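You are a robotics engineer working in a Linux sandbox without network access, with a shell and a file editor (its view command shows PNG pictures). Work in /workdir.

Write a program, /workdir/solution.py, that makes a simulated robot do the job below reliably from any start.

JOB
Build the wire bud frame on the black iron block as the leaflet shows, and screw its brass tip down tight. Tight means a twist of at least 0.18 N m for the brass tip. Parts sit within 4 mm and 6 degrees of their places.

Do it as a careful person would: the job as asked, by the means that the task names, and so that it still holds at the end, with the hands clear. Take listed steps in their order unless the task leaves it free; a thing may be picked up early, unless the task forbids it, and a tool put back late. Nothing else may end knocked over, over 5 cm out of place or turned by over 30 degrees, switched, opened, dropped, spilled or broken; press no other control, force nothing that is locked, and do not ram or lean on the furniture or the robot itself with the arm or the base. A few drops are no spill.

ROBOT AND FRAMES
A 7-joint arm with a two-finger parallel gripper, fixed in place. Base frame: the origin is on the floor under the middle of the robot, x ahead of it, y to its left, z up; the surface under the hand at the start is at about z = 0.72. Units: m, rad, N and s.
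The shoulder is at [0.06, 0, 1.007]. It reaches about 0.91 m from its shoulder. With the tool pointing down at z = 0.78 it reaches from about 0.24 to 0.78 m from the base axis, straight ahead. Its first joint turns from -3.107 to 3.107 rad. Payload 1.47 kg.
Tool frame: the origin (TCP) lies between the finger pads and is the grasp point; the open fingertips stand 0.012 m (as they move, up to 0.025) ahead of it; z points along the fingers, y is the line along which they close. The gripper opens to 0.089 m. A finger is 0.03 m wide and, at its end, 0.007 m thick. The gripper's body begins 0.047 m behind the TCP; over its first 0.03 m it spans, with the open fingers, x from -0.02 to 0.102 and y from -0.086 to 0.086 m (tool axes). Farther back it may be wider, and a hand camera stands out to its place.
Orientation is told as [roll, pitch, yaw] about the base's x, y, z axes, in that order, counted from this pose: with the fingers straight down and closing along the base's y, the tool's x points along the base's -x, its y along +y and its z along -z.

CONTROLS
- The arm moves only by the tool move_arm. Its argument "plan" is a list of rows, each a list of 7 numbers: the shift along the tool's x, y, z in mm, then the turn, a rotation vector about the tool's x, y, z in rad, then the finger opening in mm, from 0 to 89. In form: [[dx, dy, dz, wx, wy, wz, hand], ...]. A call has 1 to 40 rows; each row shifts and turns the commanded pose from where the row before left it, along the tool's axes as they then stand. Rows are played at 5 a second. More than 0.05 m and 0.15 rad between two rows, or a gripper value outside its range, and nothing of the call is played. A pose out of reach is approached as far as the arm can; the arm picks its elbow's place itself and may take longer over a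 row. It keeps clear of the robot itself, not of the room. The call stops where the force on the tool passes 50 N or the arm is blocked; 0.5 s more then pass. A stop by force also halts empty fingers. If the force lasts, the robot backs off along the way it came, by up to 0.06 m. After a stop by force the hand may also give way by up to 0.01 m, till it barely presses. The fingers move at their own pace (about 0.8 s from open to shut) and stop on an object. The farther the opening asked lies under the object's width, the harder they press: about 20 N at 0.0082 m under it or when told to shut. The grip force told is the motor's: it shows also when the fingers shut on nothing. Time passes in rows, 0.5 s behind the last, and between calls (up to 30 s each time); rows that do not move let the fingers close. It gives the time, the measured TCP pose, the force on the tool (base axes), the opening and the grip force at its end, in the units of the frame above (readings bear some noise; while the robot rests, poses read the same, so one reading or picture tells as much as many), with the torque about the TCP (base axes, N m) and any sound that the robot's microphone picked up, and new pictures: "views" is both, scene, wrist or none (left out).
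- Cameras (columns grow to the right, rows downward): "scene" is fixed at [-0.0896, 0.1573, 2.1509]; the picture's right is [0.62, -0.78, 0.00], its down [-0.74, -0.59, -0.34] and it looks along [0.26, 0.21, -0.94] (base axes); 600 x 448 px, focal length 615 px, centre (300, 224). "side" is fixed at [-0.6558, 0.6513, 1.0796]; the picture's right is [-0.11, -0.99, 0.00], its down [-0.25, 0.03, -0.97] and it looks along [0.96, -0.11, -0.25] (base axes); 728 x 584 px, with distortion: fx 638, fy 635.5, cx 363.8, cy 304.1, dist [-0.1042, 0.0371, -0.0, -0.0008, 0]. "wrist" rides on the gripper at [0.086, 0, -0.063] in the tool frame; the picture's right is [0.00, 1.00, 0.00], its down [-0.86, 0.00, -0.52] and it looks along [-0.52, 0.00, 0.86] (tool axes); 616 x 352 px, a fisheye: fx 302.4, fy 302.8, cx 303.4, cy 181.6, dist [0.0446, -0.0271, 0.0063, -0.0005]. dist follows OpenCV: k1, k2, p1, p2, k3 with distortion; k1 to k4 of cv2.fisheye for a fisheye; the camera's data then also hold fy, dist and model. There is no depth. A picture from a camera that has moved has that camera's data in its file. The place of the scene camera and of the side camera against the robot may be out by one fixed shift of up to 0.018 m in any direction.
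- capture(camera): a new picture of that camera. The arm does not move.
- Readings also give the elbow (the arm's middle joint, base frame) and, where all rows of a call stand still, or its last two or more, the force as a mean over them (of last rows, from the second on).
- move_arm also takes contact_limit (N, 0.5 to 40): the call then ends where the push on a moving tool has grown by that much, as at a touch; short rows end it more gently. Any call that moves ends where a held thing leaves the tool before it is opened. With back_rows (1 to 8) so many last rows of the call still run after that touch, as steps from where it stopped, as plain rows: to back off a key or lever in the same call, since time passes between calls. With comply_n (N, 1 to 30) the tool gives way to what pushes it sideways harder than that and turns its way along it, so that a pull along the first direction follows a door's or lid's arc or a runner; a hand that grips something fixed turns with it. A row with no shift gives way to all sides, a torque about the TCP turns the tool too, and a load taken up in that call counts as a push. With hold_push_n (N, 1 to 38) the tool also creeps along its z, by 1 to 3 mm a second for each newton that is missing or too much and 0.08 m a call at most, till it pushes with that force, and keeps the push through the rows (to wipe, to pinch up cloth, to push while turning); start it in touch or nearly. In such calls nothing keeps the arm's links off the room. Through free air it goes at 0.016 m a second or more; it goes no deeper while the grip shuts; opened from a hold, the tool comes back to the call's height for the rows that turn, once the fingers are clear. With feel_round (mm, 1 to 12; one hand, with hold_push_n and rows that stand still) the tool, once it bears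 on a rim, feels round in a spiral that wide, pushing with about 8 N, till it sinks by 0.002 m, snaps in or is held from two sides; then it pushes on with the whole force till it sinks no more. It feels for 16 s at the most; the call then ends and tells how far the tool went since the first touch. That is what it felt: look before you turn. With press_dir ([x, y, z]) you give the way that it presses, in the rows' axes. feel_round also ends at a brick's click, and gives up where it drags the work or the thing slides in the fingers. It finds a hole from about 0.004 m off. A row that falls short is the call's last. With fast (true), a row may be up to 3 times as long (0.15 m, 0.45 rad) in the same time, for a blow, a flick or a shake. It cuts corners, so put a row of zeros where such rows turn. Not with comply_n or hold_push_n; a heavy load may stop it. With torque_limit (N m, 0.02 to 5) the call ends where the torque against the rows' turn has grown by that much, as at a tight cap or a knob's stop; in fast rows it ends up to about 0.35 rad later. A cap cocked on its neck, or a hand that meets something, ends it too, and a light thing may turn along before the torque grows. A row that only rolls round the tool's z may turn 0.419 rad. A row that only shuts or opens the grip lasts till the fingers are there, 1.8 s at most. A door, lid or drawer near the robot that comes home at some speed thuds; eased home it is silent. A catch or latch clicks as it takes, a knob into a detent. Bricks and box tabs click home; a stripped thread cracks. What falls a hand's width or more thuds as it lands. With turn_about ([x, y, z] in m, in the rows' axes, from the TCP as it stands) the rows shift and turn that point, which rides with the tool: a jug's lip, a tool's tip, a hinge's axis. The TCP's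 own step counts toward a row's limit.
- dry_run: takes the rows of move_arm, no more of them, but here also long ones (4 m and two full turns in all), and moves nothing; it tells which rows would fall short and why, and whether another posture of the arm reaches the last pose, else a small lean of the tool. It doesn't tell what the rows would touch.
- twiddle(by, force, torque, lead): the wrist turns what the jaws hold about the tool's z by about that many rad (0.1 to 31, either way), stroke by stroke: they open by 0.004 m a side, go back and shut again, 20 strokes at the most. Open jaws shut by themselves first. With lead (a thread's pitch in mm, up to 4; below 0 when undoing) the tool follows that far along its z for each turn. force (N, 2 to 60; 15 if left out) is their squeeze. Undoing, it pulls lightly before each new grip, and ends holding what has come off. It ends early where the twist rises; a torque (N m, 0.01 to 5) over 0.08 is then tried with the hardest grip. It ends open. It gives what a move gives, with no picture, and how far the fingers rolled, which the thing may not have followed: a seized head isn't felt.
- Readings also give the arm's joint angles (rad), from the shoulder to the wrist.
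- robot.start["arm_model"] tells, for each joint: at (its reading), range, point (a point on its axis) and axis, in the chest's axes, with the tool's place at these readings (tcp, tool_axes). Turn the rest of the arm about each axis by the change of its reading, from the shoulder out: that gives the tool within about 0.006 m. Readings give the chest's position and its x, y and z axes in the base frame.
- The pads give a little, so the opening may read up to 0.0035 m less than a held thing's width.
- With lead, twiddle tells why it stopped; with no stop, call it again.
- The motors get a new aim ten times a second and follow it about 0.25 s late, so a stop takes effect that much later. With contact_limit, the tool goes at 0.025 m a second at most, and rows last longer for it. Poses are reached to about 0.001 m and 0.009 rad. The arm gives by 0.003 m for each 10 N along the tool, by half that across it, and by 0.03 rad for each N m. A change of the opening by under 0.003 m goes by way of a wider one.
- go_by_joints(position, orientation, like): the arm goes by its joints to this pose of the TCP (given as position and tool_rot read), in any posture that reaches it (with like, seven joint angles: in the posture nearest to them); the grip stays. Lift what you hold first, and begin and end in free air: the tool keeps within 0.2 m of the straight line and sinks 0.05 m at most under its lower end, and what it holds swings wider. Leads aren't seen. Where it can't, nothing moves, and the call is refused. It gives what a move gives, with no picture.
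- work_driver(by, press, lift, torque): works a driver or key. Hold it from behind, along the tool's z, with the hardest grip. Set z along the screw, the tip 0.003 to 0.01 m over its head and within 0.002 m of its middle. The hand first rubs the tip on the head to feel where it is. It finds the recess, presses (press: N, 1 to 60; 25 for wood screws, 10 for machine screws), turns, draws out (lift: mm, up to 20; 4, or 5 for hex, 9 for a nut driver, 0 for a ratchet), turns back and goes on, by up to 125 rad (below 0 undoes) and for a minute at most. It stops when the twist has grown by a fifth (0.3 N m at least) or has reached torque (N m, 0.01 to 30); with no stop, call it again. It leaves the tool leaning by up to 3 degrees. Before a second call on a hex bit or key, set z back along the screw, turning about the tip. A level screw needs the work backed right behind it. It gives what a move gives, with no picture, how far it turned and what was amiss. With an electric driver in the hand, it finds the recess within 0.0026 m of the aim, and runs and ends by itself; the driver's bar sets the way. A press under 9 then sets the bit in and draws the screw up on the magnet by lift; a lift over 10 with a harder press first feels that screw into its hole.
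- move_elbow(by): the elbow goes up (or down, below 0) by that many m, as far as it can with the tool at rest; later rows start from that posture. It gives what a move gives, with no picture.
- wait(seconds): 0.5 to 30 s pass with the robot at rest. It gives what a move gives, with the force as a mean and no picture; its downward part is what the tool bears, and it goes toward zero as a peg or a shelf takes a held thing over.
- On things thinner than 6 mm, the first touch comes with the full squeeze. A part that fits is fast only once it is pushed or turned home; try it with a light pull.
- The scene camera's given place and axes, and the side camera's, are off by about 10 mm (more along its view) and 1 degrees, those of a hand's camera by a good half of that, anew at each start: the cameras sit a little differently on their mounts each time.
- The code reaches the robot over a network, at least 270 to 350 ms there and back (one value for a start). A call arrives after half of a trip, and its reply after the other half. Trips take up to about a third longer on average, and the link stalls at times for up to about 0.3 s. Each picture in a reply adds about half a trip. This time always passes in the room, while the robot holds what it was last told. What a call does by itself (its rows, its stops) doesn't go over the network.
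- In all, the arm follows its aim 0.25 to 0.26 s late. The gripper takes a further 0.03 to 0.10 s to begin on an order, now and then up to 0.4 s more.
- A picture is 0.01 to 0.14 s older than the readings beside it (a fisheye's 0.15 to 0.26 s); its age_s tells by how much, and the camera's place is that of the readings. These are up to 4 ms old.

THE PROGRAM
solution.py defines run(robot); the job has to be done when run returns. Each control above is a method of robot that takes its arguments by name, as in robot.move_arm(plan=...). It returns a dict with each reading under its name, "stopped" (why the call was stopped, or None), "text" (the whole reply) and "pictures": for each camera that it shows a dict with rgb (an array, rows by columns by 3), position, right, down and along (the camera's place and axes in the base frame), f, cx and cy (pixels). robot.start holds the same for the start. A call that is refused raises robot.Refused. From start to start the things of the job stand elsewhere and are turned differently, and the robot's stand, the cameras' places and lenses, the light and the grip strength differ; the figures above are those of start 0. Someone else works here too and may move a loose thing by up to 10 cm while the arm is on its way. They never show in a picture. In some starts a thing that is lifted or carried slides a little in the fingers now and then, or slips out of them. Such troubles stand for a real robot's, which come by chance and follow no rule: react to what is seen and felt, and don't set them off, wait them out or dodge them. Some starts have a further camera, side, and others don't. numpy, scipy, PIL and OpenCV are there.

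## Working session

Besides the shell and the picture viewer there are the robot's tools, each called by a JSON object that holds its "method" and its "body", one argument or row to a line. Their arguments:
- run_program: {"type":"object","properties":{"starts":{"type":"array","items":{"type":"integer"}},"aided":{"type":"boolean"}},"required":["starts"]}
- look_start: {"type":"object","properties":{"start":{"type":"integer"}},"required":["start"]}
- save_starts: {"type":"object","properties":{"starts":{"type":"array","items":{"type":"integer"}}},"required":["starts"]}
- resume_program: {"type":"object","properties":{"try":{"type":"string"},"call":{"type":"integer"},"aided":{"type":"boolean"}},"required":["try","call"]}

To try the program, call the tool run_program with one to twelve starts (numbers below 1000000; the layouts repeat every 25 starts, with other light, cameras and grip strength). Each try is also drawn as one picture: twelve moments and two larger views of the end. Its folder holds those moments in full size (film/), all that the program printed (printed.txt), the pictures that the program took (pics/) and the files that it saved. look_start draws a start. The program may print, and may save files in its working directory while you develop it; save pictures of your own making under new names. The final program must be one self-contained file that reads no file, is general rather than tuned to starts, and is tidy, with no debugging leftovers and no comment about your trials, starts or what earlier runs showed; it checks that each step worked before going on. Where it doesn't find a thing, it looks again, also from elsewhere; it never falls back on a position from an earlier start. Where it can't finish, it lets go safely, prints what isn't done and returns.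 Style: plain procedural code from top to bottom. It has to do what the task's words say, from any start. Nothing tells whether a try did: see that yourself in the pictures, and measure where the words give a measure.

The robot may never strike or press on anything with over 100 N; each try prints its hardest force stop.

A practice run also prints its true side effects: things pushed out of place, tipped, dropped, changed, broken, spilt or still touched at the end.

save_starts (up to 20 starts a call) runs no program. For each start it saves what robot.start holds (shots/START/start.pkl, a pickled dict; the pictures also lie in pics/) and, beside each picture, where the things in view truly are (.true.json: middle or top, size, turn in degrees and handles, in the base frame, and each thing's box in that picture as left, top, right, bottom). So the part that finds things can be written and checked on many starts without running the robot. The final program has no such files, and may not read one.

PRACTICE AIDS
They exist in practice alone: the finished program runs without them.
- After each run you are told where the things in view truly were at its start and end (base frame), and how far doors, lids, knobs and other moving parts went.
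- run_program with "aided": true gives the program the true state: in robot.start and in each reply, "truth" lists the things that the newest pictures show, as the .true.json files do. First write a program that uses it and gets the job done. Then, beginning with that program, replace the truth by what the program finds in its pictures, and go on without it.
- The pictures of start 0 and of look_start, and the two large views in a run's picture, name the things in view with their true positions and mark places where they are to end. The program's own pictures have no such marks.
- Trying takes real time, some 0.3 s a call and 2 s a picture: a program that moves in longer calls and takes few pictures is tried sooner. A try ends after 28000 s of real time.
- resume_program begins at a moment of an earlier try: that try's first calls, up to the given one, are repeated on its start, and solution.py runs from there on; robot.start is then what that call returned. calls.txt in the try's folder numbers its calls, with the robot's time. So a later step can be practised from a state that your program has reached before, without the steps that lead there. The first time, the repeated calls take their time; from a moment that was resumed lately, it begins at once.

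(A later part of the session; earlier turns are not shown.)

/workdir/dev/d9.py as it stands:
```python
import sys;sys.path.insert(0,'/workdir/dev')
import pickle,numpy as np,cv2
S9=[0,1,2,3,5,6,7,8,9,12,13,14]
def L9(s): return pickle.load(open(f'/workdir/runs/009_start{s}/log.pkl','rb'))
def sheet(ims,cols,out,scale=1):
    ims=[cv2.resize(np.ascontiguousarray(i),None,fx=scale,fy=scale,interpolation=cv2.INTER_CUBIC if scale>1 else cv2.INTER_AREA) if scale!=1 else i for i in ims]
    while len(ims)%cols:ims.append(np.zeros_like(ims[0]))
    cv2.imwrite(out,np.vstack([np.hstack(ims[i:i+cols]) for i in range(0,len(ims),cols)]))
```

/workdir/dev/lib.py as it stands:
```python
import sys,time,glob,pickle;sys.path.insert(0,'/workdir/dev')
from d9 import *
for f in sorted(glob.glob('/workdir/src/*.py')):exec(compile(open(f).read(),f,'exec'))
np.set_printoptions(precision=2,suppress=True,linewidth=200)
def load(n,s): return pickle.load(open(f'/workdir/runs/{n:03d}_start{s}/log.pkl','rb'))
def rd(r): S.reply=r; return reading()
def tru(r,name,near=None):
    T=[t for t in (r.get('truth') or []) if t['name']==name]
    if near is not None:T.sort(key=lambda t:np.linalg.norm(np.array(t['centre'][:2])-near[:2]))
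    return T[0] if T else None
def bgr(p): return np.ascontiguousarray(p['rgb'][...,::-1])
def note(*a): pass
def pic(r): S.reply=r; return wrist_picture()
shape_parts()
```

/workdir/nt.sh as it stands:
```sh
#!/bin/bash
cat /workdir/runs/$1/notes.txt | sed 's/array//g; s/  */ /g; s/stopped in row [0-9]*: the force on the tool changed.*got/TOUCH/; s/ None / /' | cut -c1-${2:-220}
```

{"method": "run_program", "body": {
  "starts": [6,8,12,13,14,18,1,21],
  "aided": true
}}

```text
start 6: the program ran to its end; ended at 1189 s after 365 calls; force stops 0; side effects: none; picture: runs/019_start6/film.png
truly, at the start (base frame, m): iron block middle [0.518, 0.4, 0.848], turned -32.0 degrees; wire rib middle [0.395, 0.477, 0.846], turned 47.0 degrees; wire rib middle [0.365, 0.506, 0.846], turned 47.0 degrees; wire rib middle [0.334, 0.535, 0.846], turned 47.0 degrees; wire rib middle [0.303, 0.564, 0.846], turned 47.0 degrees; wire rib middle [0.596, 0.258, 0.846], turned 46.0 degrees; wire rib middle [0.626, 0.229, 0.846], turned 46.0 degrees; wire rib middle [0.656, 0.2, 0.846], turned 46.0 degrees; wire rib middle [0.686, 0.17, 0.846], turned 46.0 degrees; woven wire band middle [0.223, 0.65, 0.74], turned -43.0 degrees; large twisted hoop middle [0.775, 0.095, 0.744], turned -44.0 degrees; small twisted hoop middle [0.223, 0.65, 0.744], turned -43.0 degrees; crown cup middle [0.464, 0.26, 0.731], turned 168.0 degrees; brass tip middle [0.731, 0.315, 0.733], turned 139.0 degrees; parts board middle [0.289, 0.588, 0.733], turned -43.0 degrees; long piece of binding wire middle [0.505, 0.568, 0.721]
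truly, at the end (base frame, m): iron block middle [0.518, 0.4, 0.848], turned -32.0 degrees; wire rib middle [0.547, 0.446, 0.843], turned 58.0 degrees; wire rib middle [0.506, 0.454, 0.843], turned 103.0 degrees; wire rib middle [0.471, 0.429, 0.843], turned 148.0 degrees; wire rib middle [0.464, 0.39, 0.843], turned -167.0 degrees; wire rib middle [0.572, 0.412, 0.843], turned 13.0 degrees; wire rib middle [0.563, 0.368, 0.843], turned -32.0 degrees; wire rib middle [0.53, 0.346, 0.843], turned -77.0 degrees; wire rib middle [0.49, 0.352, 0.843], turned -122.0 degrees; woven wire band middle [0.517, 0.399, 0.813], turned -45.0 degrees; large twisted hoop middle [0.515, 0.399, 0.871], turned -46.0 degrees; small twisted hoop middle [0.518, 0.4, 0.916], turned -25.0 degrees; crown cup middle [0.519, 0.4, 0.955], turned -139.0 degrees; brass tip middle [0.518, 0.4, 0.984], turned -124.0 degrees; leaflet middle [0.668, 0.629, 0.853], turned -50.0 degrees
truly, parts that move: straight wire end tip turns from 0 (shut) to 178 (open) degrees: -0 at the start, -0 to -0 on the way, -0 at the end
done

start 8: the program ran to its end; ended at 422 s after 141 calls; force stops 0; side effects: bud hoop is still touched; picture: runs/019_start8/film.png
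truly, at the start (base frame, m): iron block middle [0.561, 0.388, 0.848], turned -47.0 degrees; wire rib middle [0.419, 0.432, 0.846], turned 42.0 degrees; wire rib middle [0.391, 0.463, 0.846], turned 42.0 degrees; wire rib middle [0.363, 0.494, 0.846], turned 42.0 degrees; wire rib middle [0.335, 0.525, 0.846], turned 42.0 degrees; wire rib middle [0.628, 0.25, 0.846], turned 45.0 degrees; wire rib middle [0.658, 0.22, 0.846], turned 45.0 degrees; wire rib middle [0.688, 0.191, 0.846], turned 45.0 degrees; wire rib middle [0.717, 0.161, 0.846], turned 45.0 degrees; woven wire band middle [0.261, 0.618, 0.74], turned -48.0 degrees; large twisted hoop middle [0.805, 0.084, 0.744], turned -45.0 degrees; small twisted hoop middle [0.261, 0.618, 0.744], turned -48.0 degrees; crown cup middle [0.539, 0.215, 0.736], turned 118.0 degrees; brass tip middle [0.882, -0.057, 0.738], turned 109.0 degrees; parts board middle [0.322, 0.551, 0.733], turned -48.0 degrees
truly, at the end (base frame, m): iron block middle [0.561, 0.388, 0.848], turned -47.0 degrees; wire rib middle [0.6, 0.427, 0.843], turned 43.0 degrees; wire rib middle [0.562, 0.443, 0.843], turned 88.0 degrees; wire rib middle [0.525, 0.429, 0.843], turned 132.0 degrees; wire rib middle [0.506, 0.392, 0.843], turned 177.0 degrees; wire rib middle [0.617, 0.385, 0.843], turned -2.0 degrees; wire rib middle [0.597, 0.346, 0.843], turned -47.0 degrees; wire rib middle [0.559, 0.333, 0.843], turned -92.0 degrees; wire rib middle [0.521, 0.35, 0.843], turned -137.0 degrees; woven wire band middle [0.559, 0.387, 0.813], turned -61.0 degrees; large twisted hoop middle [0.841, 0.132, 0.831], turned -42.0 degrees; small twisted hoop middle [0.261, 0.618, 0.744], turned -48.0 degrees; crown cup middle [0.539, 0.216, 0.736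], turned 118.0 degrees; brass tip middle [0.882, -0.057, 0.738], turned 109.0 degrees; parts board middle [0.749, 0.141, 0.733], turned -45.0 degrees; wire S-hook middle [0.912, 0.219, 0.722], turned 120.0 degrees
truly, parts that move: straight wire end turns from 0 (shut) to 178 (open) degrees: -0 at the start, -0 to -0 on the way, -0 at the end
^^^^^^^^^^^^^^^^^^^^^^^
  File "solution.py", line 1805, in g
    r = f(**kw); d = dict(r); d['call'] = (n, kw); d['tag'] = getattr(S, 'tag', None)
    return self._answer()
           ~~~~~~~~~~~~^^
Refused: row 1 steps farther than a row can; nothing moved

start 12: the program ran to its end; ended at 73 s after 20 calls; force stops 0; side effects: none; picture: runs/019_start12/film.png
truly, at the start (base frame, m): iron block middle [0.572, 0.298, 0.848], turned -143.0 degrees; wire rib middle [0.417, 0.383, 0.846], turned 44.0 degrees; wire rib middle [0.387, 0.413, 0.846], turned 44.0 degrees; wire rib middle [0.358, 0.443, 0.846], turned 44.0 degrees; wire rib middle [0.329, 0.473, 0.846], turned 44.0 degrees; wire rib middle [0.628, 0.179, 0.846], turned 45.0 degrees; wire rib middle [0.658, 0.149, 0.846], turned 45.0 degrees; wire rib middle [0.688, 0.12, 0.846], turned 45.0 degrees; wire rib middle [0.717, 0.09, 0.846], turned 45.0 degrees; woven wire band middle [0.252, 0.563, 0.74], turned -46.0 degrees; large twisted hoop middle [0.805, 0.013, 0.744], turned -45.0 degrees; small twisted hoop middle [0.252, 0.563, 0.744], turned -46.0 degrees; crown cup middle [0.573, 0.071, 0.735], turned -4.0 degrees; brass tip middle [0.907, -0.136, 0.738], turned 64.0 degrees; parts board middle [0.315, 0.499, 0.733], turned -46.0 degrees
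truly, at the end (base frame, m): iron block middle [0.572, 0.298, 0.848], turned -143.0 degrees; wire rib middle [0.615, 0.374, 0.723], turned 85.0 degrees; wire rib middle [0.387, 0.413, 0.846], turned 44.0 degrees; wire rib middle [0.358, 0.443, 0.846], turned 44.0 degrees; wire rib middle [0.329, 0.473, 0.846], turned 44.0 degrees; wire rib middle [0.628, 0.179, 0.846], turned 45.0 degrees; wire rib middle [0.658, 0.149, 0.846], turned 45.0 degrees; wire rib middle [0.688, 0.12, 0.846], turned 45.0 degrees; wire rib middle [0.717, 0.09, 0.846], turned 45.0 degrees; woven wire band middle [0.252, 0.563, 0.74], turned -46.0 degrees; large twisted hoop middle [0.805, 0.013, 0.744], turned -45.0 degrees; small twisted hoop middle [0.252, 0.563, 0.744], turned -46.0 degrees; crown cup middle [0.573, 0.071, 0.735], turned -4.0 degrees; brass tip middle [0.907, -0.136, 0.738], turned 64.0 degrees; leaflet middle [0.668, 0.513, 0.853], turned -39.0 degrees; long piece of binding wire middle [0.54, 0.462, 0.721]
Not done: a rib has fallen

start 13: the program ran to its end; ended at 315 s after 175 calls; force stops 0; side effects: bud side is still touched; picture: runs/019_start13/film.png
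truly, at the start (base frame, m): iron block middle [0.698, -0.005, 0.848], turned -90.0 degrees; wire rib middle [0.649, 0.165, 0.846], turned 0.0 degrees; wire rib middle [0.649, 0.207, 0.846], turned 0.0 degrees; wire rib middle [0.649, 0.249, 0.846], turned 0.0 degrees; wire rib middle [0.649, 0.291, 0.846], turned 0.0 degrees; wire rib middle [0.671, -0.118, 0.846], turned 0.0 degrees; wire rib middle [0.671, -0.16, 0.846], turned 0.0 degrees; wire rib middle [0.671, -0.202, 0.846], turned 0.0 degrees; wire rib middle [0.671, -0.244, 0.846], turned 0.0 degrees; woven wire band middle [0.658, 0.409, 0.74], turned -90.0 degrees; large twisted hoop middle [0.679, -0.36, 0.744], turned -90.0 degrees; small twisted hoop middle [0.658, 0.409, 0.744], turned -90.0 degrees; crown cup middle [0.772, -0.214, 0.74], turned 102.0 degrees; brass tip middle [0.564, -0.352, 0.738], turned 146.0 degrees; parts board middle [0.679, -0.28, 0.733], turned -90.0 degrees; wire S-hook middle [0.86, -0.26, 0.722], turned 25.0 degrees
truly, at the end (base frame, m): iron block middle [0.698, -0.005, 0.848], turned -90.0 degrees; wire rib middle [0.753, -0.005, 0.843], turned 0.0 degrees; wire rib middle [0.737, 0.034, 0.843], turned 45.0 degrees; wire rib middle [0.7, 0.059, 0.874], turned 90.0 degrees; wire rib middle [0.649, 0.292, 0.846], turned 0.0 degrees; wire rib middle [0.739, -0.041, 0.843], turned -45.0 degrees; wire rib middle [0.698, -0.06, 0.843], turned -90.0 degrees; wire rib middle [0.671, -0.213, 0.846], turned 0.0 degrees; wire rib middle [0.671, -0.243, 0.846], turned 0.0 degrees; woven wire band middle [0.658, 0.409, 0.74], turned -90.0 degrees; large twisted hoop middle [0.679, -0.36, 0.744], turned -90.0 degrees; small twisted hoop middle [0.658, 0.409, 0.744],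 turned -90.0 degrees; crown cup middle [0.772, -0.214, 0.74], turned 102.0 degrees; brass tip middle [0.564, -0.352, 0.738], turned 146.0 degrees; long piece of binding wire middle [0.809, 0.145, 0.721]; leaflet middle [0.937, 0.05, 0.853], turned -89.0 degrees
Not done: a rib does not go into its slot

start 14: the program ran to its end; ended at 1082 s after 320 calls; force stops 1, the hardest at 50 N; side effects: none; picture: runs/019_start14/film.png
truly, at the start (base frame, m): iron block middle [0.53, -0.089, 0.848], turned -17.0 degrees; wire rib middle [0.518, 0.062, 0.846], turned 0.0 degrees; wire rib middle [0.517, 0.104, 0.846], turned 0.0 degrees; wire rib middle [0.517, 0.146, 0.846], turned 0.0 degrees; wire rib middle [0.517, 0.188, 0.846], turned 0.0 degrees; wire rib middle [0.52, -0.219, 0.846], turned -1.0 degrees; wire rib middle [0.519, -0.261, 0.846], turned -1.0 degrees; wire rib middle [0.519, -0.303, 0.846], turned -1.0 degrees; wire rib middle [0.518, -0.345, 0.846], turned -1.0 degrees; woven wire band middle [0.525, 0.306, 0.74], turned -90.0 degrees; large twisted hoop middle [0.525, -0.462, 0.744], turned -91.0 degrees; small twisted hoop middle [0.525, 0.306, 0.744], turned -90.0 degrees; crown cup middle [0.462, -0.632, 0.731], turned 21.0 degrees; brass tip middle [0.603, -0.667, 0.738], turned -93.0 degrees; parts board middle [0.526, -0.382, 0.733], turned -91.0 degrees
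truly, at the end (base frame, m): iron block middle [0.53, -0.089, 0.848], turned -17.0 degrees; wire rib middle [0.577, -0.06, 0.843], turned 28.0 degrees; wire rib middle [0.545, -0.036, 0.843], turned 73.0 degrees; wire rib middle [0.506, -0.039, 0.843], turned 118.0 degrees; wire rib middle [0.478, -0.071, 0.843], turned 163.0 degrees; wire rib middle [0.583, -0.105, 0.843], turned -17.0 degrees; wire rib middle [0.557, -0.137, 0.843], turned -62.0 degrees; wire rib middle [0.515, -0.142, 0.843], turned -107.0 degrees; wire rib middle [0.481, -0.114, 0.843], turned -151.0 degrees; woven wire band middle [0.529, -0.089, 0.813], turned -109.0 degrees; large twisted hoop middle [0.533, -0.088, 0.871], turned -66.0 degrees; small twisted hoop middle [0.527, -0.088, 0.916], turned -144.0 degrees; crown cup middle [0.531, -0.089, 0.955], turned 15.0 degrees; brass tip middle [0.568, -0.089, 0.761], turned 17.0 degrees; parts board middle [0.526, -0.382, 0.733], turned -91.0 degrees; wire S-hook middle [0.7, -0.44, 0.722], turned 75.0 degrees
truly, parts that move: long hooked wire end tip turns from 0 (shut) to 178 (open) degrees: 0 at the start, 0 to 0 on the way, 0 at the end; long hooked wire end middle turns from 0 (shut) to 178 (open) degrees: 0 at the start, 0 to 0 on the way, 0 at the end
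Not done: the brass tip was not found

start 18: the program ran to its end; ended at 392 s after 184 calls; force stops 0; side effects: none; picture: runs/019_start18/film.png
truly, at the start (base frame, m): iron block middle [0.34, 0.49, 0.848], turned -51.0 degrees; wire rib middle [0.207, 0.592, 0.846], turned 43.0 degrees; wire rib middle [0.178, 0.623, 0.846], turned 43.0 degrees; wire rib middle [0.149, 0.653, 0.846], turned 43.0 degrees; wire rib middle [0.121, 0.684, 0.846], turned 43.0 degrees; wire rib middle [0.416, 0.391, 0.846], turned 45.0 degrees; wire rib middle [0.446, 0.362, 0.846], turned 45.0 degrees; wire rib middle [0.476, 0.332, 0.846], turned 45.0 degrees; wire rib middle [0.505, 0.302, 0.846], turned 45.0 degrees; woven wire band middle [0.046, 0.775, 0.74], turned -47.0 degrees; large twisted hoop middle [0.593, 0.225, 0.744], turned -45.0 degrees; small twisted hoop middle [0.046, 0.775, 0.744], turned -47.0 degrees; crown cup middle [0.724, 0.135, 0.731], turned -128.0 degrees; brass tip middle [0.443, 0.187, 0.738], turned -176.0 degrees
truly, at the end (base frame, m): iron block middle [0.34, 0.49, 0.848], turned -51.0 degrees; wire rib middle [0.346, 0.545, 0.843], turned 84.0 degrees; wire rib middle [0.305, 0.532, 0.843], turned 129.0 degrees; wire rib middle [0.286, 0.495, 0.843], turned 174.0 degrees; wire rib middle [0.297, 0.455, 0.843], turned -141.0 degrees; wire rib middle [0.383, 0.525, 0.843], turned 39.0 degrees; wire rib middle [0.395, 0.481, 0.843], turned -6.0 degrees; wire rib middle [0.375, 0.447, 0.843], turned -51.0 degrees; wire rib middle [0.333, 0.415, 0.84], turned -96.0 degrees; woven wire band middle [0.046, 0.775, 0.74], turned -47.0 degrees; large twisted hoop middle [0.593, 0.225, 0.744], turned -45.0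 degrees; small twisted hoop middle [0.046, 0.775, 0.744], turned -47.0 degrees; crown cup middle [0.724, 0.135, 0.731], turned -128.0 degrees; brass tip middle [0.443, 0.187, 0.738], turned -176.0 degrees; parts board middle [0.537, 0.282, 0.733], turned -45.0 degrees; long piece of binding wire middle [0.328, 0.674, 0.721]
Not done: a rib has fallen

start 1: the program ran to its end; ended at 827 s after 236 calls; force stops 0; side effects: none; picture: runs/019_start1/film.png
truly, at the start (base frame, m): iron block middle [0.463, 0.337, 0.848], turned -54.0 degrees; wire rib middle [0.348, 0.447, 0.846], turned 44.0 degrees; wire rib middle [0.319, 0.477, 0.846], turned 44.0 degrees; wire rib middle [0.29, 0.507, 0.846], turned 44.0 degrees; wire rib middle [0.261, 0.537, 0.846], turned 44.0 degrees; wire rib middle [0.57, 0.233, 0.846], turned 43.0 degrees; wire rib middle [0.599, 0.202, 0.846], turned 43.0 degrees; wire rib middle [0.627, 0.171, 0.846], turned 43.0 degrees; wire rib middle [0.656, 0.14, 0.846], turned 43.0 degrees; woven wire band middle [0.184, 0.627, 0.74], turned -46.0 degrees; large twisted hoop middle [0.741, 0.061, 0.744], turned -47.0 degrees; small twisted hoop middle [0.184, 0.627, 0.744], turned -46.0 degrees; crown cup middle [0.734, 0.068, 0.74], turned -47.0 degrees; brass tip middle [0.751, 0.338, 0.738], turned -162.0 degrees; long piece of binding wire middle [0.469, 0.533, 0.721]; parts board middle [0.687, 0.119, 0.733], turned -47.0 degrees
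truly, at the end (base frame, m): iron block middle [0.463, 0.337, 0.848], turned -54.0 degrees; wire rib middle [0.471, 0.391, 0.843], turned 81.0 degrees; wire rib middle [0.431, 0.382, 0.843], turned 126.0 degrees; wire rib middle [0.409, 0.349, 0.843], turned 171.0 degrees; wire rib middle [0.42, 0.303, 0.843], turned -144.0 degrees; wire rib middle [0.508, 0.37, 0.843], turned 36.0 degrees; wire rib middle [0.517, 0.328, 0.843], turned -9.0 degrees; wire rib middle [0.494, 0.291, 0.843], turned -54.0 degrees; wire rib middle [0.456, 0.282, 0.843], turned -99.0 degrees; woven wire band middle [0.462, 0.338, 0.813], turned -76.0 degrees; large twisted hoop middle [0.463, 0.338, 0.871], turned -23.0 degrees; small twisted hoop middle [0.462, 0.336, 0.916], turned -46.0 degrees; crown cup middle [0.463, 0.337, 0.955], turned -13.0 degrees; brass tip middle [0.463, 0.337, 0.984], turned -105.0 degrees; leaflet middle [0.613, 0.593, 0.853], turned -50.0 degrees
truly, parts that move: straight wire end tip turns from 0 (shut) to 178 (open) degrees: -0 at the start, -0 to -0 on the way, -0 at the end
done

start 21: the program ran to its end; ended at 131 s after 46 calls; force stops 0; side effects: none; picture: runs/019_start21/film.png
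truly, at the start (base frame, m): iron block middle [0.562, -0.07, 0.848], turned -90.0 degrees; wire rib middle [0.521, 0.056, 0.846], turned 0.0 degrees; wire rib middle [0.521, 0.098, 0.846], turned 0.0 degrees; wire rib middle [0.521, 0.14, 0.846], turned 0.0 degrees; wire rib middle [0.521, 0.182, 0.846], turned 0.0 degrees; wire rib middle [0.518, -0.226, 0.846], turned 1.0 degrees; wire rib middle [0.519, -0.268, 0.846], turned 1.0 degrees; wire rib middle [0.519, -0.31, 0.846], turned 1.0 degrees; wire rib middle [0.52, -0.352, 0.846], turned 1.0 degrees; woven wire band middle [0.529, 0.3, 0.74], turned -90.0 degrees; large twisted hoop middle [0.529, -0.468, 0.744], turned -89.0 degrees; small twisted hoop middle [0.529, 0.3, 0.744], turned -90.0 degrees; crown cup middle [0.425, -0.188, 0.736], turned -133.0 degrees; brass tip middle [0.395, -0.465, 0.738], turned -174.0 degrees
truly, at the end (base frame, m): iron block middle [0.562, -0.07, 0.848], turned -90.0 degrees; wire rib middle [0.617, -0.069, 0.843], turned 0.0 degrees; wire rib middle [0.601, -0.032, 0.843], turned 45.0 degrees; wire rib middle [0.521, 0.141, 0.846], turned 0.0 degrees; wire rib middle [0.521, 0.183, 0.846], turned 0.0 degrees; wire rib middle [0.601, -0.109, 0.843], turned -45.0 degrees; wire rib middle [0.519, -0.268, 0.846], turned 1.0 degrees; wire rib middle [0.519, -0.31, 0.846], turned 1.0 degrees; wire rib middle [0.52, -0.352, 0.846], turned 1.0 degrees; woven wire band middle [0.529, 0.3, 0.74], turned -90.0 degrees; large twisted hoop middle [0.529, -0.468, 0.744], turned -89.0 degrees; small twisted hoop middle [0.529, 0.3, 0.744], turned -90.0 degrees; crown cup middle [0.425, -0.188, 0.736], turned -133.0 degrees; brass tip middle [0.395, -0.465, 0.738], turned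 -174.0 degrees; parts board middle [0.528, -0.388, 0.733], turned -89.0 degrees; wire S-hook middle [0.71, -0.36, 0.722], turned 25.0 degrees
Not done: a rib has fallen
```

```bash
cd /workdir; for s in 12 21 18; do echo == $s; ./nt.sh 019_start$s 200 | tail -9; done; echo == 13;  ./nt.sh 019_start13 150 | tail -36 | head -20; echo == 8; ./nt.sh 019_start8 180 | grep -v "^ " | tail -12
```

```text
== 12
[11|39] board 1 [315.46 498.66 728.84] 44.417 101
[11|39] board -1 [748.94 70.23 728.84] 44.952 197
[11|39] leaflet 0.8403932 [601.96 441.57 719.84] 50.414
[12|51] look [ 0.17 -1.88 0. ] 1.154
[15|56] prong [-2.21 1.38 0. ] 1.129
[16|61] LOST stopped in row 18: the held thing left the tool; t [0.6089, 0.3236, 1.15] [([0.615, 0.374, 0.723], 90)]
[18|66] look [-4.37 5.15 0. ] 0.070
[20|73] doubt 0.186 [-3.89 -2.22 2.33]
[20|73] UNFINISHED a rib has fallen
== 21
[32|97] look [0.81 0.01 0. ] 1.010
[33|100] look [ 0.25 -2.15 0. ] 1.145
[36|104] prong [1.47 0.21 0. ] 1.166
[37|111] prong [1.61 0.6 0. ] 1.089
[40|116] probe 0 0 slid 0.141 shift 0.000 miss [-0.72 -0.03] depth 22.178 2.800
[43|121] look [0.63 1.61 0. ] 1.069
[44|124] look [-10.23 -0.8 0. ] 0.721
[46|131] doubt 0.406 [-1.84 -0.69 -0.83]
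[46|131] UNFINISHED a rib has fallen
== 18
[157|344] probe -5 -1.500 slid 7.251 shift 4.987 miss [ 0.12 -0.43] depth -3.381 2.800
[161|350] probe 5 1.500 slid 7.251 shift 14.987 miss [-0.27 -0.17] depth -3.604 2.800
[167|358] probe 5 -1.500 slid 7.251 shift 14.894 miss [-0.53 -0.49] depth -3.405 2.800
[173|366] probe -10 0 slid 7.251 shift -0.023 miss [-0.28 0.46] depth -2.630 2.800
[176|370] probe 10 0 slid 7.251 shift 20.299 miss [0.79 0.2 ] depth -4.017 2.800
[179|375] probe -12.500 0 slid 7.251 shift -2.778 miss [ 0.13 -0.5 ] depth 23.078 2.800
[182|380] look [-2.19 0.42 0. ] 0.836
[184|391] doubt 0.298 [-0.07 0.56 0.8 ]
[184|391] UNFINISHED a rib has fallen
== 13
[45|122] prong [1.07 0.85 0. ] 1.089
[48|128] probe 0 0 slid 0.084 shift 0.000 miss [ 0.13 -0.01] depth 23.298 3.000
[51|132] look [0.97 1.11 0. ] 1.010
[52|135] look [ 0.79 -1.23 0. ] 1.079
[55|141] prong [ 0.21 -0.29 -0. ] 1.133
[56|149] prong [-0.97 0.36 -0. ] 1.037
[58|153] probe 0 0 slid -1.173 shift -1.877 miss [ 0.31 -0.01] depth 24.263 2.600
[61|158] look [0.19 1.03 0. ] 1.041
[62|162] look [ 0.71 -1.9 0. ] 1.084
[65|168] prong [1.62 0.91 0. ] 1.151
[66|176] prong [ 3.22 -0.41 -0. ] 1.090
[72|184] probe 0 0 slid 1.607 shift 2.572 miss [-1.46 -1.36] depth -15.590 2.800
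[77|190] probe 0 0 slid 1.607 shift -4.122 miss [-0.53 -0.43] depth -16.375 2.800
[82|196] probe -2.500 0 slid 1.607 shift -6.948 miss [-0.41 0.26] depth -16.375 2.800
[86|201] probe 2.500 0 slid 1.607 shift -1.948 miss [ 0.69 -0.1 ] depth -15.975 2.800
[91|208] probe -5 0 slid 1.607 shift -9.282 miss [-0.47 0.24] depth -16.975 2.800
[95|213] probe 5 0 slid 1.607 shift 0.302 miss [-0.16 0.32] depth -15.675 2.800
[99|218] probe 0 1.500 slid 1.607 shift -4.157 miss [-0.79 -0.13] depth -16.078 2.800
[103|223] probe 0 -1.500 slid 1.607 shift -4.325 miss [-0.53 -0.33] depth -16.275 2.800
[107|228] probe -7.500 0 slid 1.607 shift -11.907 miss [-0.05 0.02] depth -17.275 2.800
== 8
[134|397] plan large hoop cost 1.046 0.310 gap [2.5] lean 0.000 0.250 roll -1.046
[135|402] refit large hoop 0.841 0.841 tilt 0.240 [ 0.05 0.03 -0.04]
[135|402] hover large hoop 0.79506207 [805.33 84.89 743.31] [0. 0. 1.]
[135|402] plan large hoop cost 1.046 0.310 gap [2.5] lean 0.000 0.250 roll -1.046
[138|409] shut 7.000 [0.1 0.1 0.4] [-2.04 -1. 0.11]
[139|414] held large hoop 0.531 0.351 moved [-3.88 58.63 56.2 ] [-51.92 -0.26 -0.04] 5.400
[139|414] setting large hoop 3.895 [560.77 387.77 870.83] roll -0.333
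[139|414] setting large hoop 3.412 [797.9 91.76 743.33] roll -0.933
[140|419] held large hoop 0.591 0.591 moved [-6.36 1.14 0.75] [ 0.1 -0.05 0.26] 5.400
Traceback (most recent call last):
Refused: row 1 steps farther than a row can; nothing moved
```

```bash
cd /workdir && echo == 14; ./nt.sh 019_start14 200 | grep -A100 "onframe crown" | grep -v "refit\|search" | head -42; echo == 6; ./nt.sh 019_start6 170 | grep -v "refit\| look \|prong\|probe 0 0\|hover\|plan " | cut -c1-150 | tail -n +5 | head -75
```

```text
== 14
[231|644] onframe crown cup 0.813 [ 0.24 -0.9 -0.11] 1.565
[233|654] stereo brass tip 0.913 [ 603.1 -667.59 738.97] [ 602.09 -665.87 739.17] [-0.05 0.06 1. ]
[233|654] plan brass tip cost 9.815 8.996 gap [3.57] lean 0.900 0.900 roll -0.163
[236|667] hover brass tip 0.844 [ 602.88 -667.45 737.29] [0. 0. 1.]
[236|667] plan brass tip cost 9.045 8.996 gap [3.32] lean 0.900 0.900 roll -0.162
[237|671] hover brass tip 0.749 [ 603. -667.68 737.2 ] [0. 0. 1.]
[237|671] plan brass tip cost 9.045 8.996 gap [3.23] lean 0.900 0.900 roll -0.162
[240|678] shut 26.100 [0. 0.2 0.4] [1.46 0.53 2.61]
[241|680] LOST brass tip stopped in row 9: the held thing left the tool; the commande [0.5942, -0.6603, 0.8945]
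[244|691] stereo brass tip 0.899 [ 598.67 -668.27 738.97] [ 607.93 -664.96 738.56] [-0.02 0.07 1. ]
[244|691] plan brass tip cost 9.818 8.996 gap [3.31] lean 0.900 0.900 roll -0.168
[247|704] hover brass tip 0.704 [ 607.81 -666.22 737.22] [0. 0. 1.]
[247|704] plan brass tip cost 9.047 8.996 gap [3.25] lean 0.900 0.900 roll -0.168
[248|708] hover brass tip 0.782 [ 607.65 -666.47 737.12] [0. 0. 1.]
[248|708] plan brass tip cost 9.046 8.996 gap [3.16] lean 0.900 0.900 roll -0.167
[251|717] shut 25.600 [-0.4 0.1 1.1] [ 0.82 0.42 -0.61]
[252|723] held brass tip 0.691 0.691 moved [ 1.95 0.29 -1.56] [0.01 0.06 0.01] 25.600
[252|723] setting brass tip 4.937 [529.87 -88.92 982.97] roll 0.000
[252|723] setting brass tip 5.509 [ 524.87 -451.33 745.97] roll -0.276
[253|728] held brass tip 0.691 0.691 moved [ 1.9 0.09 -2.36] [-0.04 -0.83 -0.05] 25.600
[254|730] putdown 0.903 [ 2.39 -1.97 5.7 ]
[259|744] stereo brass tip 0.737 [ 527.25 -453.3 738.97] [ 527.6 -452.5 745.63] [0.02 0.03 1. ]
[259|744] plan brass tip cost 1.171 0.635 gap [2.98] lean 0.000 0.000 roll -1.326
[262|755] hover brass tip 0.688 [ 526.97 -453.26 745.87] [0. 0. 1.]
[262|755] plan brass tip cost 1.032 0.635 gap [2.9] lean 0.000 0.000 roll -1.325
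[263|759] hover brass tip 0.722 [ 526.72 -453.11 745.85] [0. 0. 1.]
[263|759] plan brass tip cost 1.032 0.635 gap [2.88] lean 0.000 0.000 roll -1.325
[266|767] shut 25.800 [-0.3 -0.8 1. ] [ 1.18 -1.99 -1. ]
[267|771] held brass tip 0.750 0.750 moved [-0.67 0.87 0.8 ] [-0.23 -0.18 -0. ] 25.800
[267|771] setting brass tip 4.914 [529.87 -88.92 982.97] roll -0.000
[268|776] held brass tip 0.782 0.782 moved [ 0.35 0.3 -0.3 ] [-0.03 -0.47 0. ] 25.800
[271|781] stud brass tip 0 0 [-0.49 0.2 ] 989.843 25.800
[272|801] twiddle ['fingers rolled: 2.618', 'strokes: 2', 'stopped: the grip shut on nothing'] [533.1 -87.9 998.9]
[273|822] twiddle ['stopped: the force on the tool passed its limit at 50 N (the readings are from after the stop); the commanded pose is now the measured one', 'fingers rolled: 3.089', 'strokes: 3'] 
[274|825] twiddle ['fingers rolled: 0.0', 'strokes: 0', 'stopped: the jaws are shut, and hold nothing'] [ 530. -88.4 1001.4]
[275|827] twiddle ['fingers rolled: 0.0', 'strokes: 0', 'stopped: the jaws are shut, and hold nothing'] [ 530. -88.4 1001.4]
[280|843] onframe brass tip 0.000 [0. 0. 0.] 0.000
[282|855] onframe brass tip 0.000 [0. 0. 0.] 0.000
[284|869] stereo brass tip 0.362 [530.72 -86.66 738.97] [591.32 -74.68 727.84] [-0.98 -0.16 -0.11]
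[287|887] stereo brass tip 0.000 [ 509.03 -334.92 742.87] None
[290|906] stereo brass tip 0.000 [587.33 -98.89 731.58] None
[293|918] stereo brass tip 0.000 [590.12 -85.2 737.94] None
== 6
[29|80] probe -2.500 0 slid 0.022 shift -2.500 miss [0.11 0.28] depth -4.024 2.600
[33|86] probe 2.500 0 slid 0.022 shift 2.500 miss [-0.23 0.39] depth 18.400 2.600
[134|308] probe -2.500 0 slid -4.486 shift -9.719 miss [0.07 0.12] depth 19.264 2.800
[139|319] search crown cup 0.695 [458.59 503.84 731.72]
[141|330] stereo crown cup 0.000 [458.59 503.84 731.72] None
[142|336] search crown cup 0.854 [467.42 258.38 733.75]
[144|345] stereo crown cup 0.928 [467.42 258.38 733.75] [464.41 259.37 730.84] [0. 0.05 1. ]
[146|355] search brass tip 0.939 [735.09 310.17 751.96]
[148|365] stereo brass tip 0.807 [735.09 310.17 751.96] [730.81 313.64 736.15] [0.65 0.75 0.11]
[151|381] stereo woven band 0.681 [223.64 650.17 740.3 ] [223.47 648.86 740.66] [-0. -0. 1.]
[159|405] shut 4.200 [ 0.5 0.2 -0.2] [ 0.73 0.06 -1.11]
[160|410] held woven band 0.509 0.509 moved [-0.89 0.18 1.22] [ 1.02 -0.43 -0. ] 4.200
[160|410] setting woven band 115.619 [518.31 399.81 813.8 ] roll 1.469
[161|416] held woven band 0.486 0.486 moved [0.25 0.88 0.66] [-0.65 0.02 -0. ] 4.200
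[166|429] lowered woven band [ 0.19 -0.51 0.1 ] True 4.200
[171|440] onframe woven band 0.522 [-0.38 -1.63 -0.51] 1.634
[173|450] stereo large hoop 0.864 [768.36 102.19 740.3 ] [775.88 94.36 744.03] [0.01 0.01 1. ]
[181|472] shut 6.500 [ 0.4 -0.3 0.1] [-0.81 -0.52 0.65]
[182|476] held large hoop 0.699 0.699 moved [-0.89 1.42 7.88] [-2.99 -0.71 0.18] 6.500
[182|476] setting large hoop 3.537 [518.31 399.81 871.3 ] roll -1.675
[183|481] held large hoop 0.735 0.735 moved [0.52 1.79 6.7 ] [-6.11 -0.67 0.13] 6.500
[189|494] lowered large hoop [-1.33 1.31 1.58] False 6.100
[194|508] onframe large hoop 0.706 [-2.6 -1.76 -1.35] 0.252
[196|517] stereo small hoop 0.817 [223.64 650.17 740.3 ] [223.37 649.65 744.05] [0.04 0.04 1. ]
[203|537] shut 77.100 [0. 0.1 2.7] [-1.16 -2.82 2.55]
[204|542] held small hoop 0.593 0.593 moved [-0.03 0.82 1.34] [-0.06 5.45 -0.03] 77.100
[204|542] setting small hoop 7.954 [518.31 399.81 916.3 ] roll 1.468
[205|546] held small hoop 0.615 0.615 moved [ 0.72 0.13 -1.69] [-0.01 -7.97 0.01] 77.100
[208|554] lowered small hoop [0.4 0.42 0.33] False 77.100
[213|565] onframe small hoop 0.726 [ 1.19 -0.7 1. ] 4.056
[215|573] stereo crown cup 0.919 [464.5 259.65 740.3 ] [463.88 258.56 730.1 ] [0.03 0.03 1. ]
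[221|601] shut 50.000 [ 0.2 -0.2 0.3] [ 0.62 -0.11 -0.6 ]
[222|605] held crown cup 0.704 0.704 moved [ 1.39 0.91 -0.83] [0.29 1.88 0. ] 49.600
[222|605] setting crown cup 3.927 [518.31 399.81 955.3 ] roll -1.673
[223|609] held crown cup 0.742 0.742 moved [-1.21 0.17 0.64] [ 0.04 -2.24 -0.01] 49.600
[229|617] stud crown cup 0 0 [ 0.63 -0.13] 969.768 49.600
[233|624] stud crown cup 0 1.400 [ 0.33 -1.53] 955.665 49.600
[238|638] onframe crown cup 0.821 [ 0.37 0.07 -0.89] 0.877
[240|647] stereo brass tip 0.794 [730.74 313.57 740.3 ] [730.65 313.78 736.93] [0.63 0.78 0.03]
[247|669] shut 25.700 [ 0.1 -0.1 0.4] [-1.48 2.34 0.73]
[248|673] held brass tip 0.757 0.757 moved [-0.66 0.82 1.25] [-0. -0.06 0.01] 25.700
[248|673] setting brass tip 210.317 [518.31 399.81 984.3 ] roll 0.000
[248|673] setting brass tip 2.294 [399.87 560.35 742.3 ] roll 2.378
[249|681] held brass tip 0.690 0.690 moved [ 0.77 0.38 -1.03] [ 0. 0. -0.] 25.700
[250|683] putdown 1.801 [-0.63 3.84 0.91]
[255|698] stereo brass tip 0.597 [399.24 564.19 740.3 ] [401.86 558.73 748.86] [-0.4 -0.54 0.74]
[262|723] shut 30.300 [ 1. 0.3 -0.1] [-2.04 2.17 0.05]
[266|735] stereo brass tip 0.617 [402.62 561.41 740.3 ] [404.35 567.52 752.94] [ 0.1 -0.05 0.99]
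[276|765] shut 32.700 [ 0. -0.4 2.7] [1.06 0.48 1.08]
[280|777] stereo brass tip 0.609 [404.55 568.5 740.3 ] [406.56 564.27 750.42] [-0.22 -0.29 0.93]
[287|801] shut 30.200 [ 0. 0.5 -0.3] [-0.1 -0.89 1.25]
[291|814] stereo brass tip 0.600 [406.76 565.48 740.3 ] [403.47 566.76 743.93] [-0.98 -0.09 -0.17]
[297|836] shut 25.300 [0.9 0. 0.1] [-0.96 0.72 1.27]
[298|840] held brass tip 0.625 0.625 moved [-1.96 0.92 4.02] [-0. -0.4 -0. ] 25.300
[298|840] setting brass tip 945.856 [518.31 399.81 984.3 ] roll -0.000
[298|840] setting brass tip 0.367 [685. 260.23 742.3 ] roll 0.129
[299|846] held brass tip 0.513 0.513 moved [-0.03 0.47 -0.69] [-0. -0.08 -0. ] 25.300
[300|848] putdown -1.592 [-3.98 -5.51 -2.59]
[305|862] stereo brass tip 0.683 [681.03 254.72 740.3 ] [682.58 255.69 744.13] [-0.85 -0.52 0.12]
[312|888] touch [-0.25 1.47 -1.86] [-0.2 0. 0.2]
[314|891] shut 25.800 [-0.6 0.2 -0.2] [-0.25 1.47 -0.16]
[315|895] held brass tip 0.470 0.470 moved [-3.46 0.61 3.53] [-0.01 -0.08 -0.01] 25.800
[315|895] setting brass tip 4.492 [518.31 399.81 984.3 ] roll -0.000
[315|895] setting brass tip 4.390 [310.5 479.64 747.3 ] roll -0.042
[316|905] held brass tip 0.497 0.497 moved [ 2.68 0.29 -3.27] [-0.01 0.14 -0.03] 25.800
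[317|908] putdown 1.202 [-0.52 1.82 -1.49]
[322|923] stereo brass tip 0.774 [309.98 481.46 740.3 ] [309.67 483.36 745.36] [-0.01 0.09 1. ]
[330|948] shut 25.800 [ 0.1 -0.5 1.3] [0.27 0.36 2.63]
[331|952] held brass tip 0.803 0.803 moved [0.69 0.89 1.44] [-0.1 -0.23 0.01] 25.800
[331|952] setting brass tip 3.046 [518.31 399.81 984.3 ] roll 0.000
[331|952] setting brass tip 3.084 [399.87 560.35 747.3 ] roll -0.240
[332|957] held brass tip 0.659 0.659 moved [-0.54 0.36 0.59] [-0.07 -0.31 0.01] 25.800
[333|959] putdown -0.097 [ 3.07 -1.31 -0.6 ]
[338|974] stereo brass tip 0.735 [402.93 559.04 740.3 ] [401.45 559.14 745.94] [-0.02 0. 1. ]
[345|1000] shut 26.000 [ 0.2 0.4 -0.4] [ 0.2 3.46 -0.38]
```

```bash
cd /workdir && cat > dev/u5.py <<'E'
exec(open('dev/lib.py').read())
import os
for d in sorted(glob.glob('runs/01[1279]_*')):
  if not os.path.exists(d+'/log.pkl'):continue
  L=pickle.load(open(d+'/log.pkl','rb'));n=0
  for i,r in enumerate(L):
    if r['tag']=='closed' and r.get('pictures'): c=r
    if r['tag']=='lift' and r.get('pictures') and not r['stopped']:
        n+=1;o=[]
        for q in (c,r):
            pl,ax=rd(q);t=tru(q,'wire rib',pl)
            if t is None:break
            o.append((ax.T@(np.array(t['centre'])-pl)*1000,t['tilt'],np.degrees(ax[2,0]),q['finger_gap']*1000))
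        if len(o)==2 and np.linalg.norm(o[1][0]-o[0][0])>3.0:print(d[5:],i,'move',o[1][0]-o[0][0],'tilt',o[0][1],o[1][1],'tool %.1f %.1f'%(o[0][2],o[1][2]),'gap %.1f'%o[1][3])
    if 'left the tool' in (r['stopped'] or ''): print(d[5:],i,'LEFT',r['tag'],r['stopped'][:20],np.array(r['position'])*1000,'%.1f'%(r['time_s']-L[i-1]['time_s']))
  print(d[5:],'carries',n,end='; ')
E
python3 dev/u5.py 2>&1 | sed 's/; /\n/g' | grep -v "carries 8" | cut -c1-150; python3 -c "
import pickle
L=pickle.load(open('runs/019_start13/log.pkl','rb'));print([t for t in L[66]['truth'] if t['name']=='wire rib'][2])"
```

```text
011_start13 70 LEFT lift stopped in row 10: t [ 652.8 -160.1 1116.2] 2.8
011_start13 carries 3
011_start14 15 move [-3.35 -0.13  3.64] tilt 0 3 tool -0.1 0.1 gap 3.0
011_start14 carries 1
011_start15 14 LEFT lift stopped in row 11: t [ 569.9 -286.7 1148.4] 3.1
011_start15 carries 0
011_start2 105 move [-2.12 -0.85  2.39] tilt 0 2 tool -0.1 -0.2 gap 2.8
011_start2 134 move [-2.81 -0.16  2.47] tilt 0 3 tool -0.2 0.1 gap 2.5
012_start11 14 move [-0.31  0.57  5.3 ] tilt 0 1 tool 0.0 0.0 gap 3.2
012_start11 54 move [-0.51  0.04  3.4 ] tilt 1 1 tool -0.2 -0.1 gap 2.6
012_start12 32 move [ 1.48 -0.25  5.42] tilt 0 2 tool -0.2 -0.0 gap 3.0
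012_start12 carries 3
012_start13 29 LEFT lift stopped in row 11: t [ 639.7  201.9 1087.4] 3.1
012_start13 carries 2
012_start14 39 move [ 5.12 -0.19  0.37] tilt 1 2 tool 0.0 -0.2 gap 2.7
012_start14 69 move [11.98 -0.15  0.99] tilt 0 0 tool 0.1 -0.0 gap 2.4
012_start14 carries 5
012_start15 37 move [ 0.15 -0.42  4.6 ] tilt 0 0 tool -0.1 -0.1 gap 2.7
012_start2 14 move [0.98 0.16 5.9 ] tilt 0 1 tool 0.1 0.1 gap 2.8
012_start2 39 LEFT lift stopped in row 10: t [ 621.3  144.4 1067.6] 2.9
012_start5 46 move [-1.29 -0.52  4.01] tilt 0 0 tool -0.2 0.1 gap 2.5
012_start6 39 move [-1.67 -0.09  5.8 ] tilt 0 1 tool 0.1 -0.1 gap 3.1
012_start6 61 move [-0.93  0.43  2.9 ] tilt 0 0 tool 0.0 0.0 gap 3.0
017_start12 26 move [-3.05  0.47  3.1 ] tilt 0 2 tool 0.0 0.0 gap 2.5
017_start12 217 LEFT carry stopped in row 14: t [ 889.6  -98.6 1045.2] 3.7
017_start13 211 LEFT carry stopped in row 19: t [ 694.1   -2.8 1034.8] 4.7
017_start14 38 move [ 1.24 -1.1   4.2 ] tilt 1 1 tool -0.1 -0.1 gap 2.6
017_start14 64 move [ 1.65 -0.57  5.3 ] tilt 1 1 tool -0.2 -0.1 gap 2.8
017_start14 carries 6
017_start18 33 LEFT lift stopped in row 12: t [ 177.   600.6 1126.9] 3.3
017_start18 carries 2
017_start2 34 move [0.15 0.89 4.31] tilt 1 0 tool 0.0 0.1 gap 2.8
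017_start2 69 move [ 0.59 -0.37  6.11] tilt 1 1 tool -0.1 0.0 gap 2.7
017_start6 47 move [ 0.5  -0.05  3.42] tilt 0 2 tool 0.0 0.2 gap 2.9
017_start6 81 move [ 0.28 -0.45  3.7 ] tilt 0 0 tool 0.1 0.0 gap 2.8
019_start12 15 LEFT lift stopped in row 18: t [ 608.9  323.6 1150. ] 4.6
019_start12 carries 0
019_start13 65 move [-1.44 -0.17 18.3 ] tilt 0 2 tool 0.0 0.1 gap 2.8
019_start13 carries 5
019_start14 16 move [ 1.18 -0.3   6.69] tilt 1 1 tool 0.1 0.0 gap 2.8
019_start14 72 move [1.27 0.37 6.02] tilt 1 1 tool -0.2 0.1 gap 3.0
019_start14 110 move [-0.79  0.17  5.5 ] tilt 1 0 tool -0.1 0.0 gap 2.7
019_start14 204 LEFT carry stopped in row 9: th [ 464.5 -641.2  891.4] 2.7
019_start14 240 LEFT carry stopped in row 9: th [ 594.2 -660.3  894.5] 2.6
019_start18 97 move [ 0.51  1.64 28.04] tilt 0 1 tool -0.0 -1.0 gap 2.5
019_start21 carries 3
{'name': 'wire rib', 'centre': [0.699, 0.056, 0.868], 'size': [0.087, 0.003, 0.234], 'yaw': 89.0, 'tilt': 7, 'foot_top_z': [0.746, 0.989]}
```

```bash
cd /workdir && cat > dev/u6.py <<'E'
exec(open('dev/lib.py').read())
import os
for d in sorted(glob.glob('runs/01[3-9]_*')):
  if not os.path.exists(d+'/log.pkl'):continue
  L=pickle.load(open(d+'/log.pkl','rb'))
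  for i,r in enumerate(L):
    if r['tag']=='stud' and r['call'][1].get('contact_limit') and r['finger_gap']<.03 and r.get('truth'):
        pl,ax=rd(r);t=tru(r,'brass tip');b=tru(r,'iron block');B=r['state']['block']
        if t:print(d[5:],i,'tip-blk',(np.array(t['centre'])-np.array(b['centre']))[:2]*1000,'z',t['centre'][2],'tilt',t['tilt'],'in tool',ax.T@(np.array(t['centre'])-pl)*1000,'tcp',pl[2],'F',r['wrist_force'],'est blk err',(B-b['centre'])[:2]*1000,L[i+1]['call'][0])
E
python3 dev/u6.py; python3 -c "
import pickle
L=pickle.load(open('runs/019_start14/log.pkl','rb'))
for i in (270,271):print(L[i]['text'])
print(L[270]['call'])"
```

```text
016_start1 114 tip-blk [-1.  0.] z 0.994 tilt 4 in tool [-0.62 -0.19 10.58] tcp 1.0046 F [-0.2, -0.3, -1.0] est blk err [0.08 0.18] move_arm
016_start1 117 tip-blk [0. 1.] z 0.995 tilt 3 in tool [-0.76 -0.53 10.77] tcp 1.0058 F [-0.2, -0.9, -0.1] est blk err [0.08 0.18] move_arm
016_start1 121 tip-blk [0. 0.] z 0.992 tilt 0 in tool [ 0.92  0.09 10.92] tcp 1.0028 F [2.4, 0.6, -0.9] est blk err [0.08 0.18] twiddle
017_start0 216 tip-blk [-1.  1.] z 0.995 tilt 0 in tool [ 0.6  -0.55  9.91] tcp 1.0049 F [0.1, -0.1, 0.3] est blk err [-0.37  0.66] move_arm
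017_start0 218 tip-blk [0. 0.] z 0.991 tilt 0 in tool [ 0.94  0.19 10.31] tcp 1.0013 F [-0.1, 0.1, -0.1] est blk err [-0.37  0.66] twiddle
017_start2 241 tip-blk [0. 0.] z 0.991 tilt 0 in tool [3.4  0.26 8.84] tcp 0.9998 F [2.4, -1.5, -0.5] est blk err [-0.07  0.62] twiddle
019_start1 221 tip-blk [1. 1.] z 0.996 tilt 0 in tool [-0.35  0.33  9.2 ] tcp 1.0052 F [-0.3, 0.8, 0.5] est blk err [0.   0.33] move_arm
019_start1 224 tip-blk [1. 2.] z 0.995 tilt 1 in tool [-0.57 -0.78  9.6 ] tcp 1.0046 F [-0.2, -0.4, 0.3] est blk err [0.   0.33] move_arm
019_start1 227 tip-blk [0. 0.] z 0.991 tilt 0 in tool [-0.75  0.13  9.89] tcp 1.0009 F [2.9, 0.5, -0.2] est blk err [0.   0.33] twiddle
019_start14 270 tip-blk [0. 0.] z 0.991 tilt 0 in tool [-1.27  0.2   7.69] tcp 0.9987 F [0.2, -2.9, -4.1] est blk err [-0.13  0.08] twiddle
019_start6 349 tip-blk [-1.  1.] z 0.995 tilt 0 in tool [0.23 0.09 9.  ] tcp 1.004 F [0.4, 0.4, 0.4] est blk err [ 0.31 -0.19] move_arm
019_start6 353 tip-blk [2. 2.] z 0.995 tilt 0 in tool [0.55 0.49 8.91] tcp 1.0039 F [-0.3, -0.2, -0.8] est blk err [ 0.31 -0.19] move_arm
019_start6 356 tip-blk [0. 0.] z 0.991 tilt 0 in tool [ 0.86 -0.02  9.51] tcp 1.0005 F [-0.4, -0.2, -0.1] est blk err [ 0.31 -0.19] twiddle
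time_s: 781.1
position: [0.5312, -0.089, 0.9987]
tool_rot: [0.003, 0.012, 2.957]
wrist_force: [0.2, -2.9, -4.1]
ft_torque: [0.01, -0.03, 0.0]
finger_gap: 0.0258
grasp_force: 28.0
joint angles: [0.164, 0.003, -0.351, 1.948, -0.002, 1.178, -0.002]
elbow: [0.1132, -0.0099, 1.2999]
joints allow a turn about the tool's z of: [2.967, -2.967]
chest position: [0.0001, -0.0002, 1.007]
chest axes: [[1.0, 0.0, -0.0001], [0.0, 1.0, 0.0001], [0.0001, -0.0001, 1.0]]
stopped in row 1: the force on the tool changed by as much as was asked; the commanded pose now lies on the row's line, as far along as the tool got
time_s: 801.3
position: [0.5331, -0.0879, 0.9989]
tool_rot: [0.005, 0.018, -2.805]
wrist_force: [0.7, -0.5, 0.1]
mean force: [0.31, -0.4, 0.23]
ft_torque: [0.01, 0.02, -0.06]
finger_gap: 0.0074
grasp_force: 27.9
joint angles: [0.101, 0.005, -0.286, 1.946, 0.007, 1.173, -0.525]
elbow: [0.1132, -0.0099, 1.2999]
chest position: [0.0, -0.0001, 1.007]
chest axes: [[1.0, 0.0, 0.0], [0.0, 1.0, 0.0], [0.0, 0.0, 1.0]]
heard: thud, thud
fingers rolled: 2.618
strokes: 2
stopped: the grip shut on nothing
('move_arm', {'plan': [[-0.3250246839743436, 0.10967032245329589, 24.369880824594702, 0.0, 0.0, 0.0, 14.0]], 'views': 'wrist', 'contact_limit': 4.0})
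```

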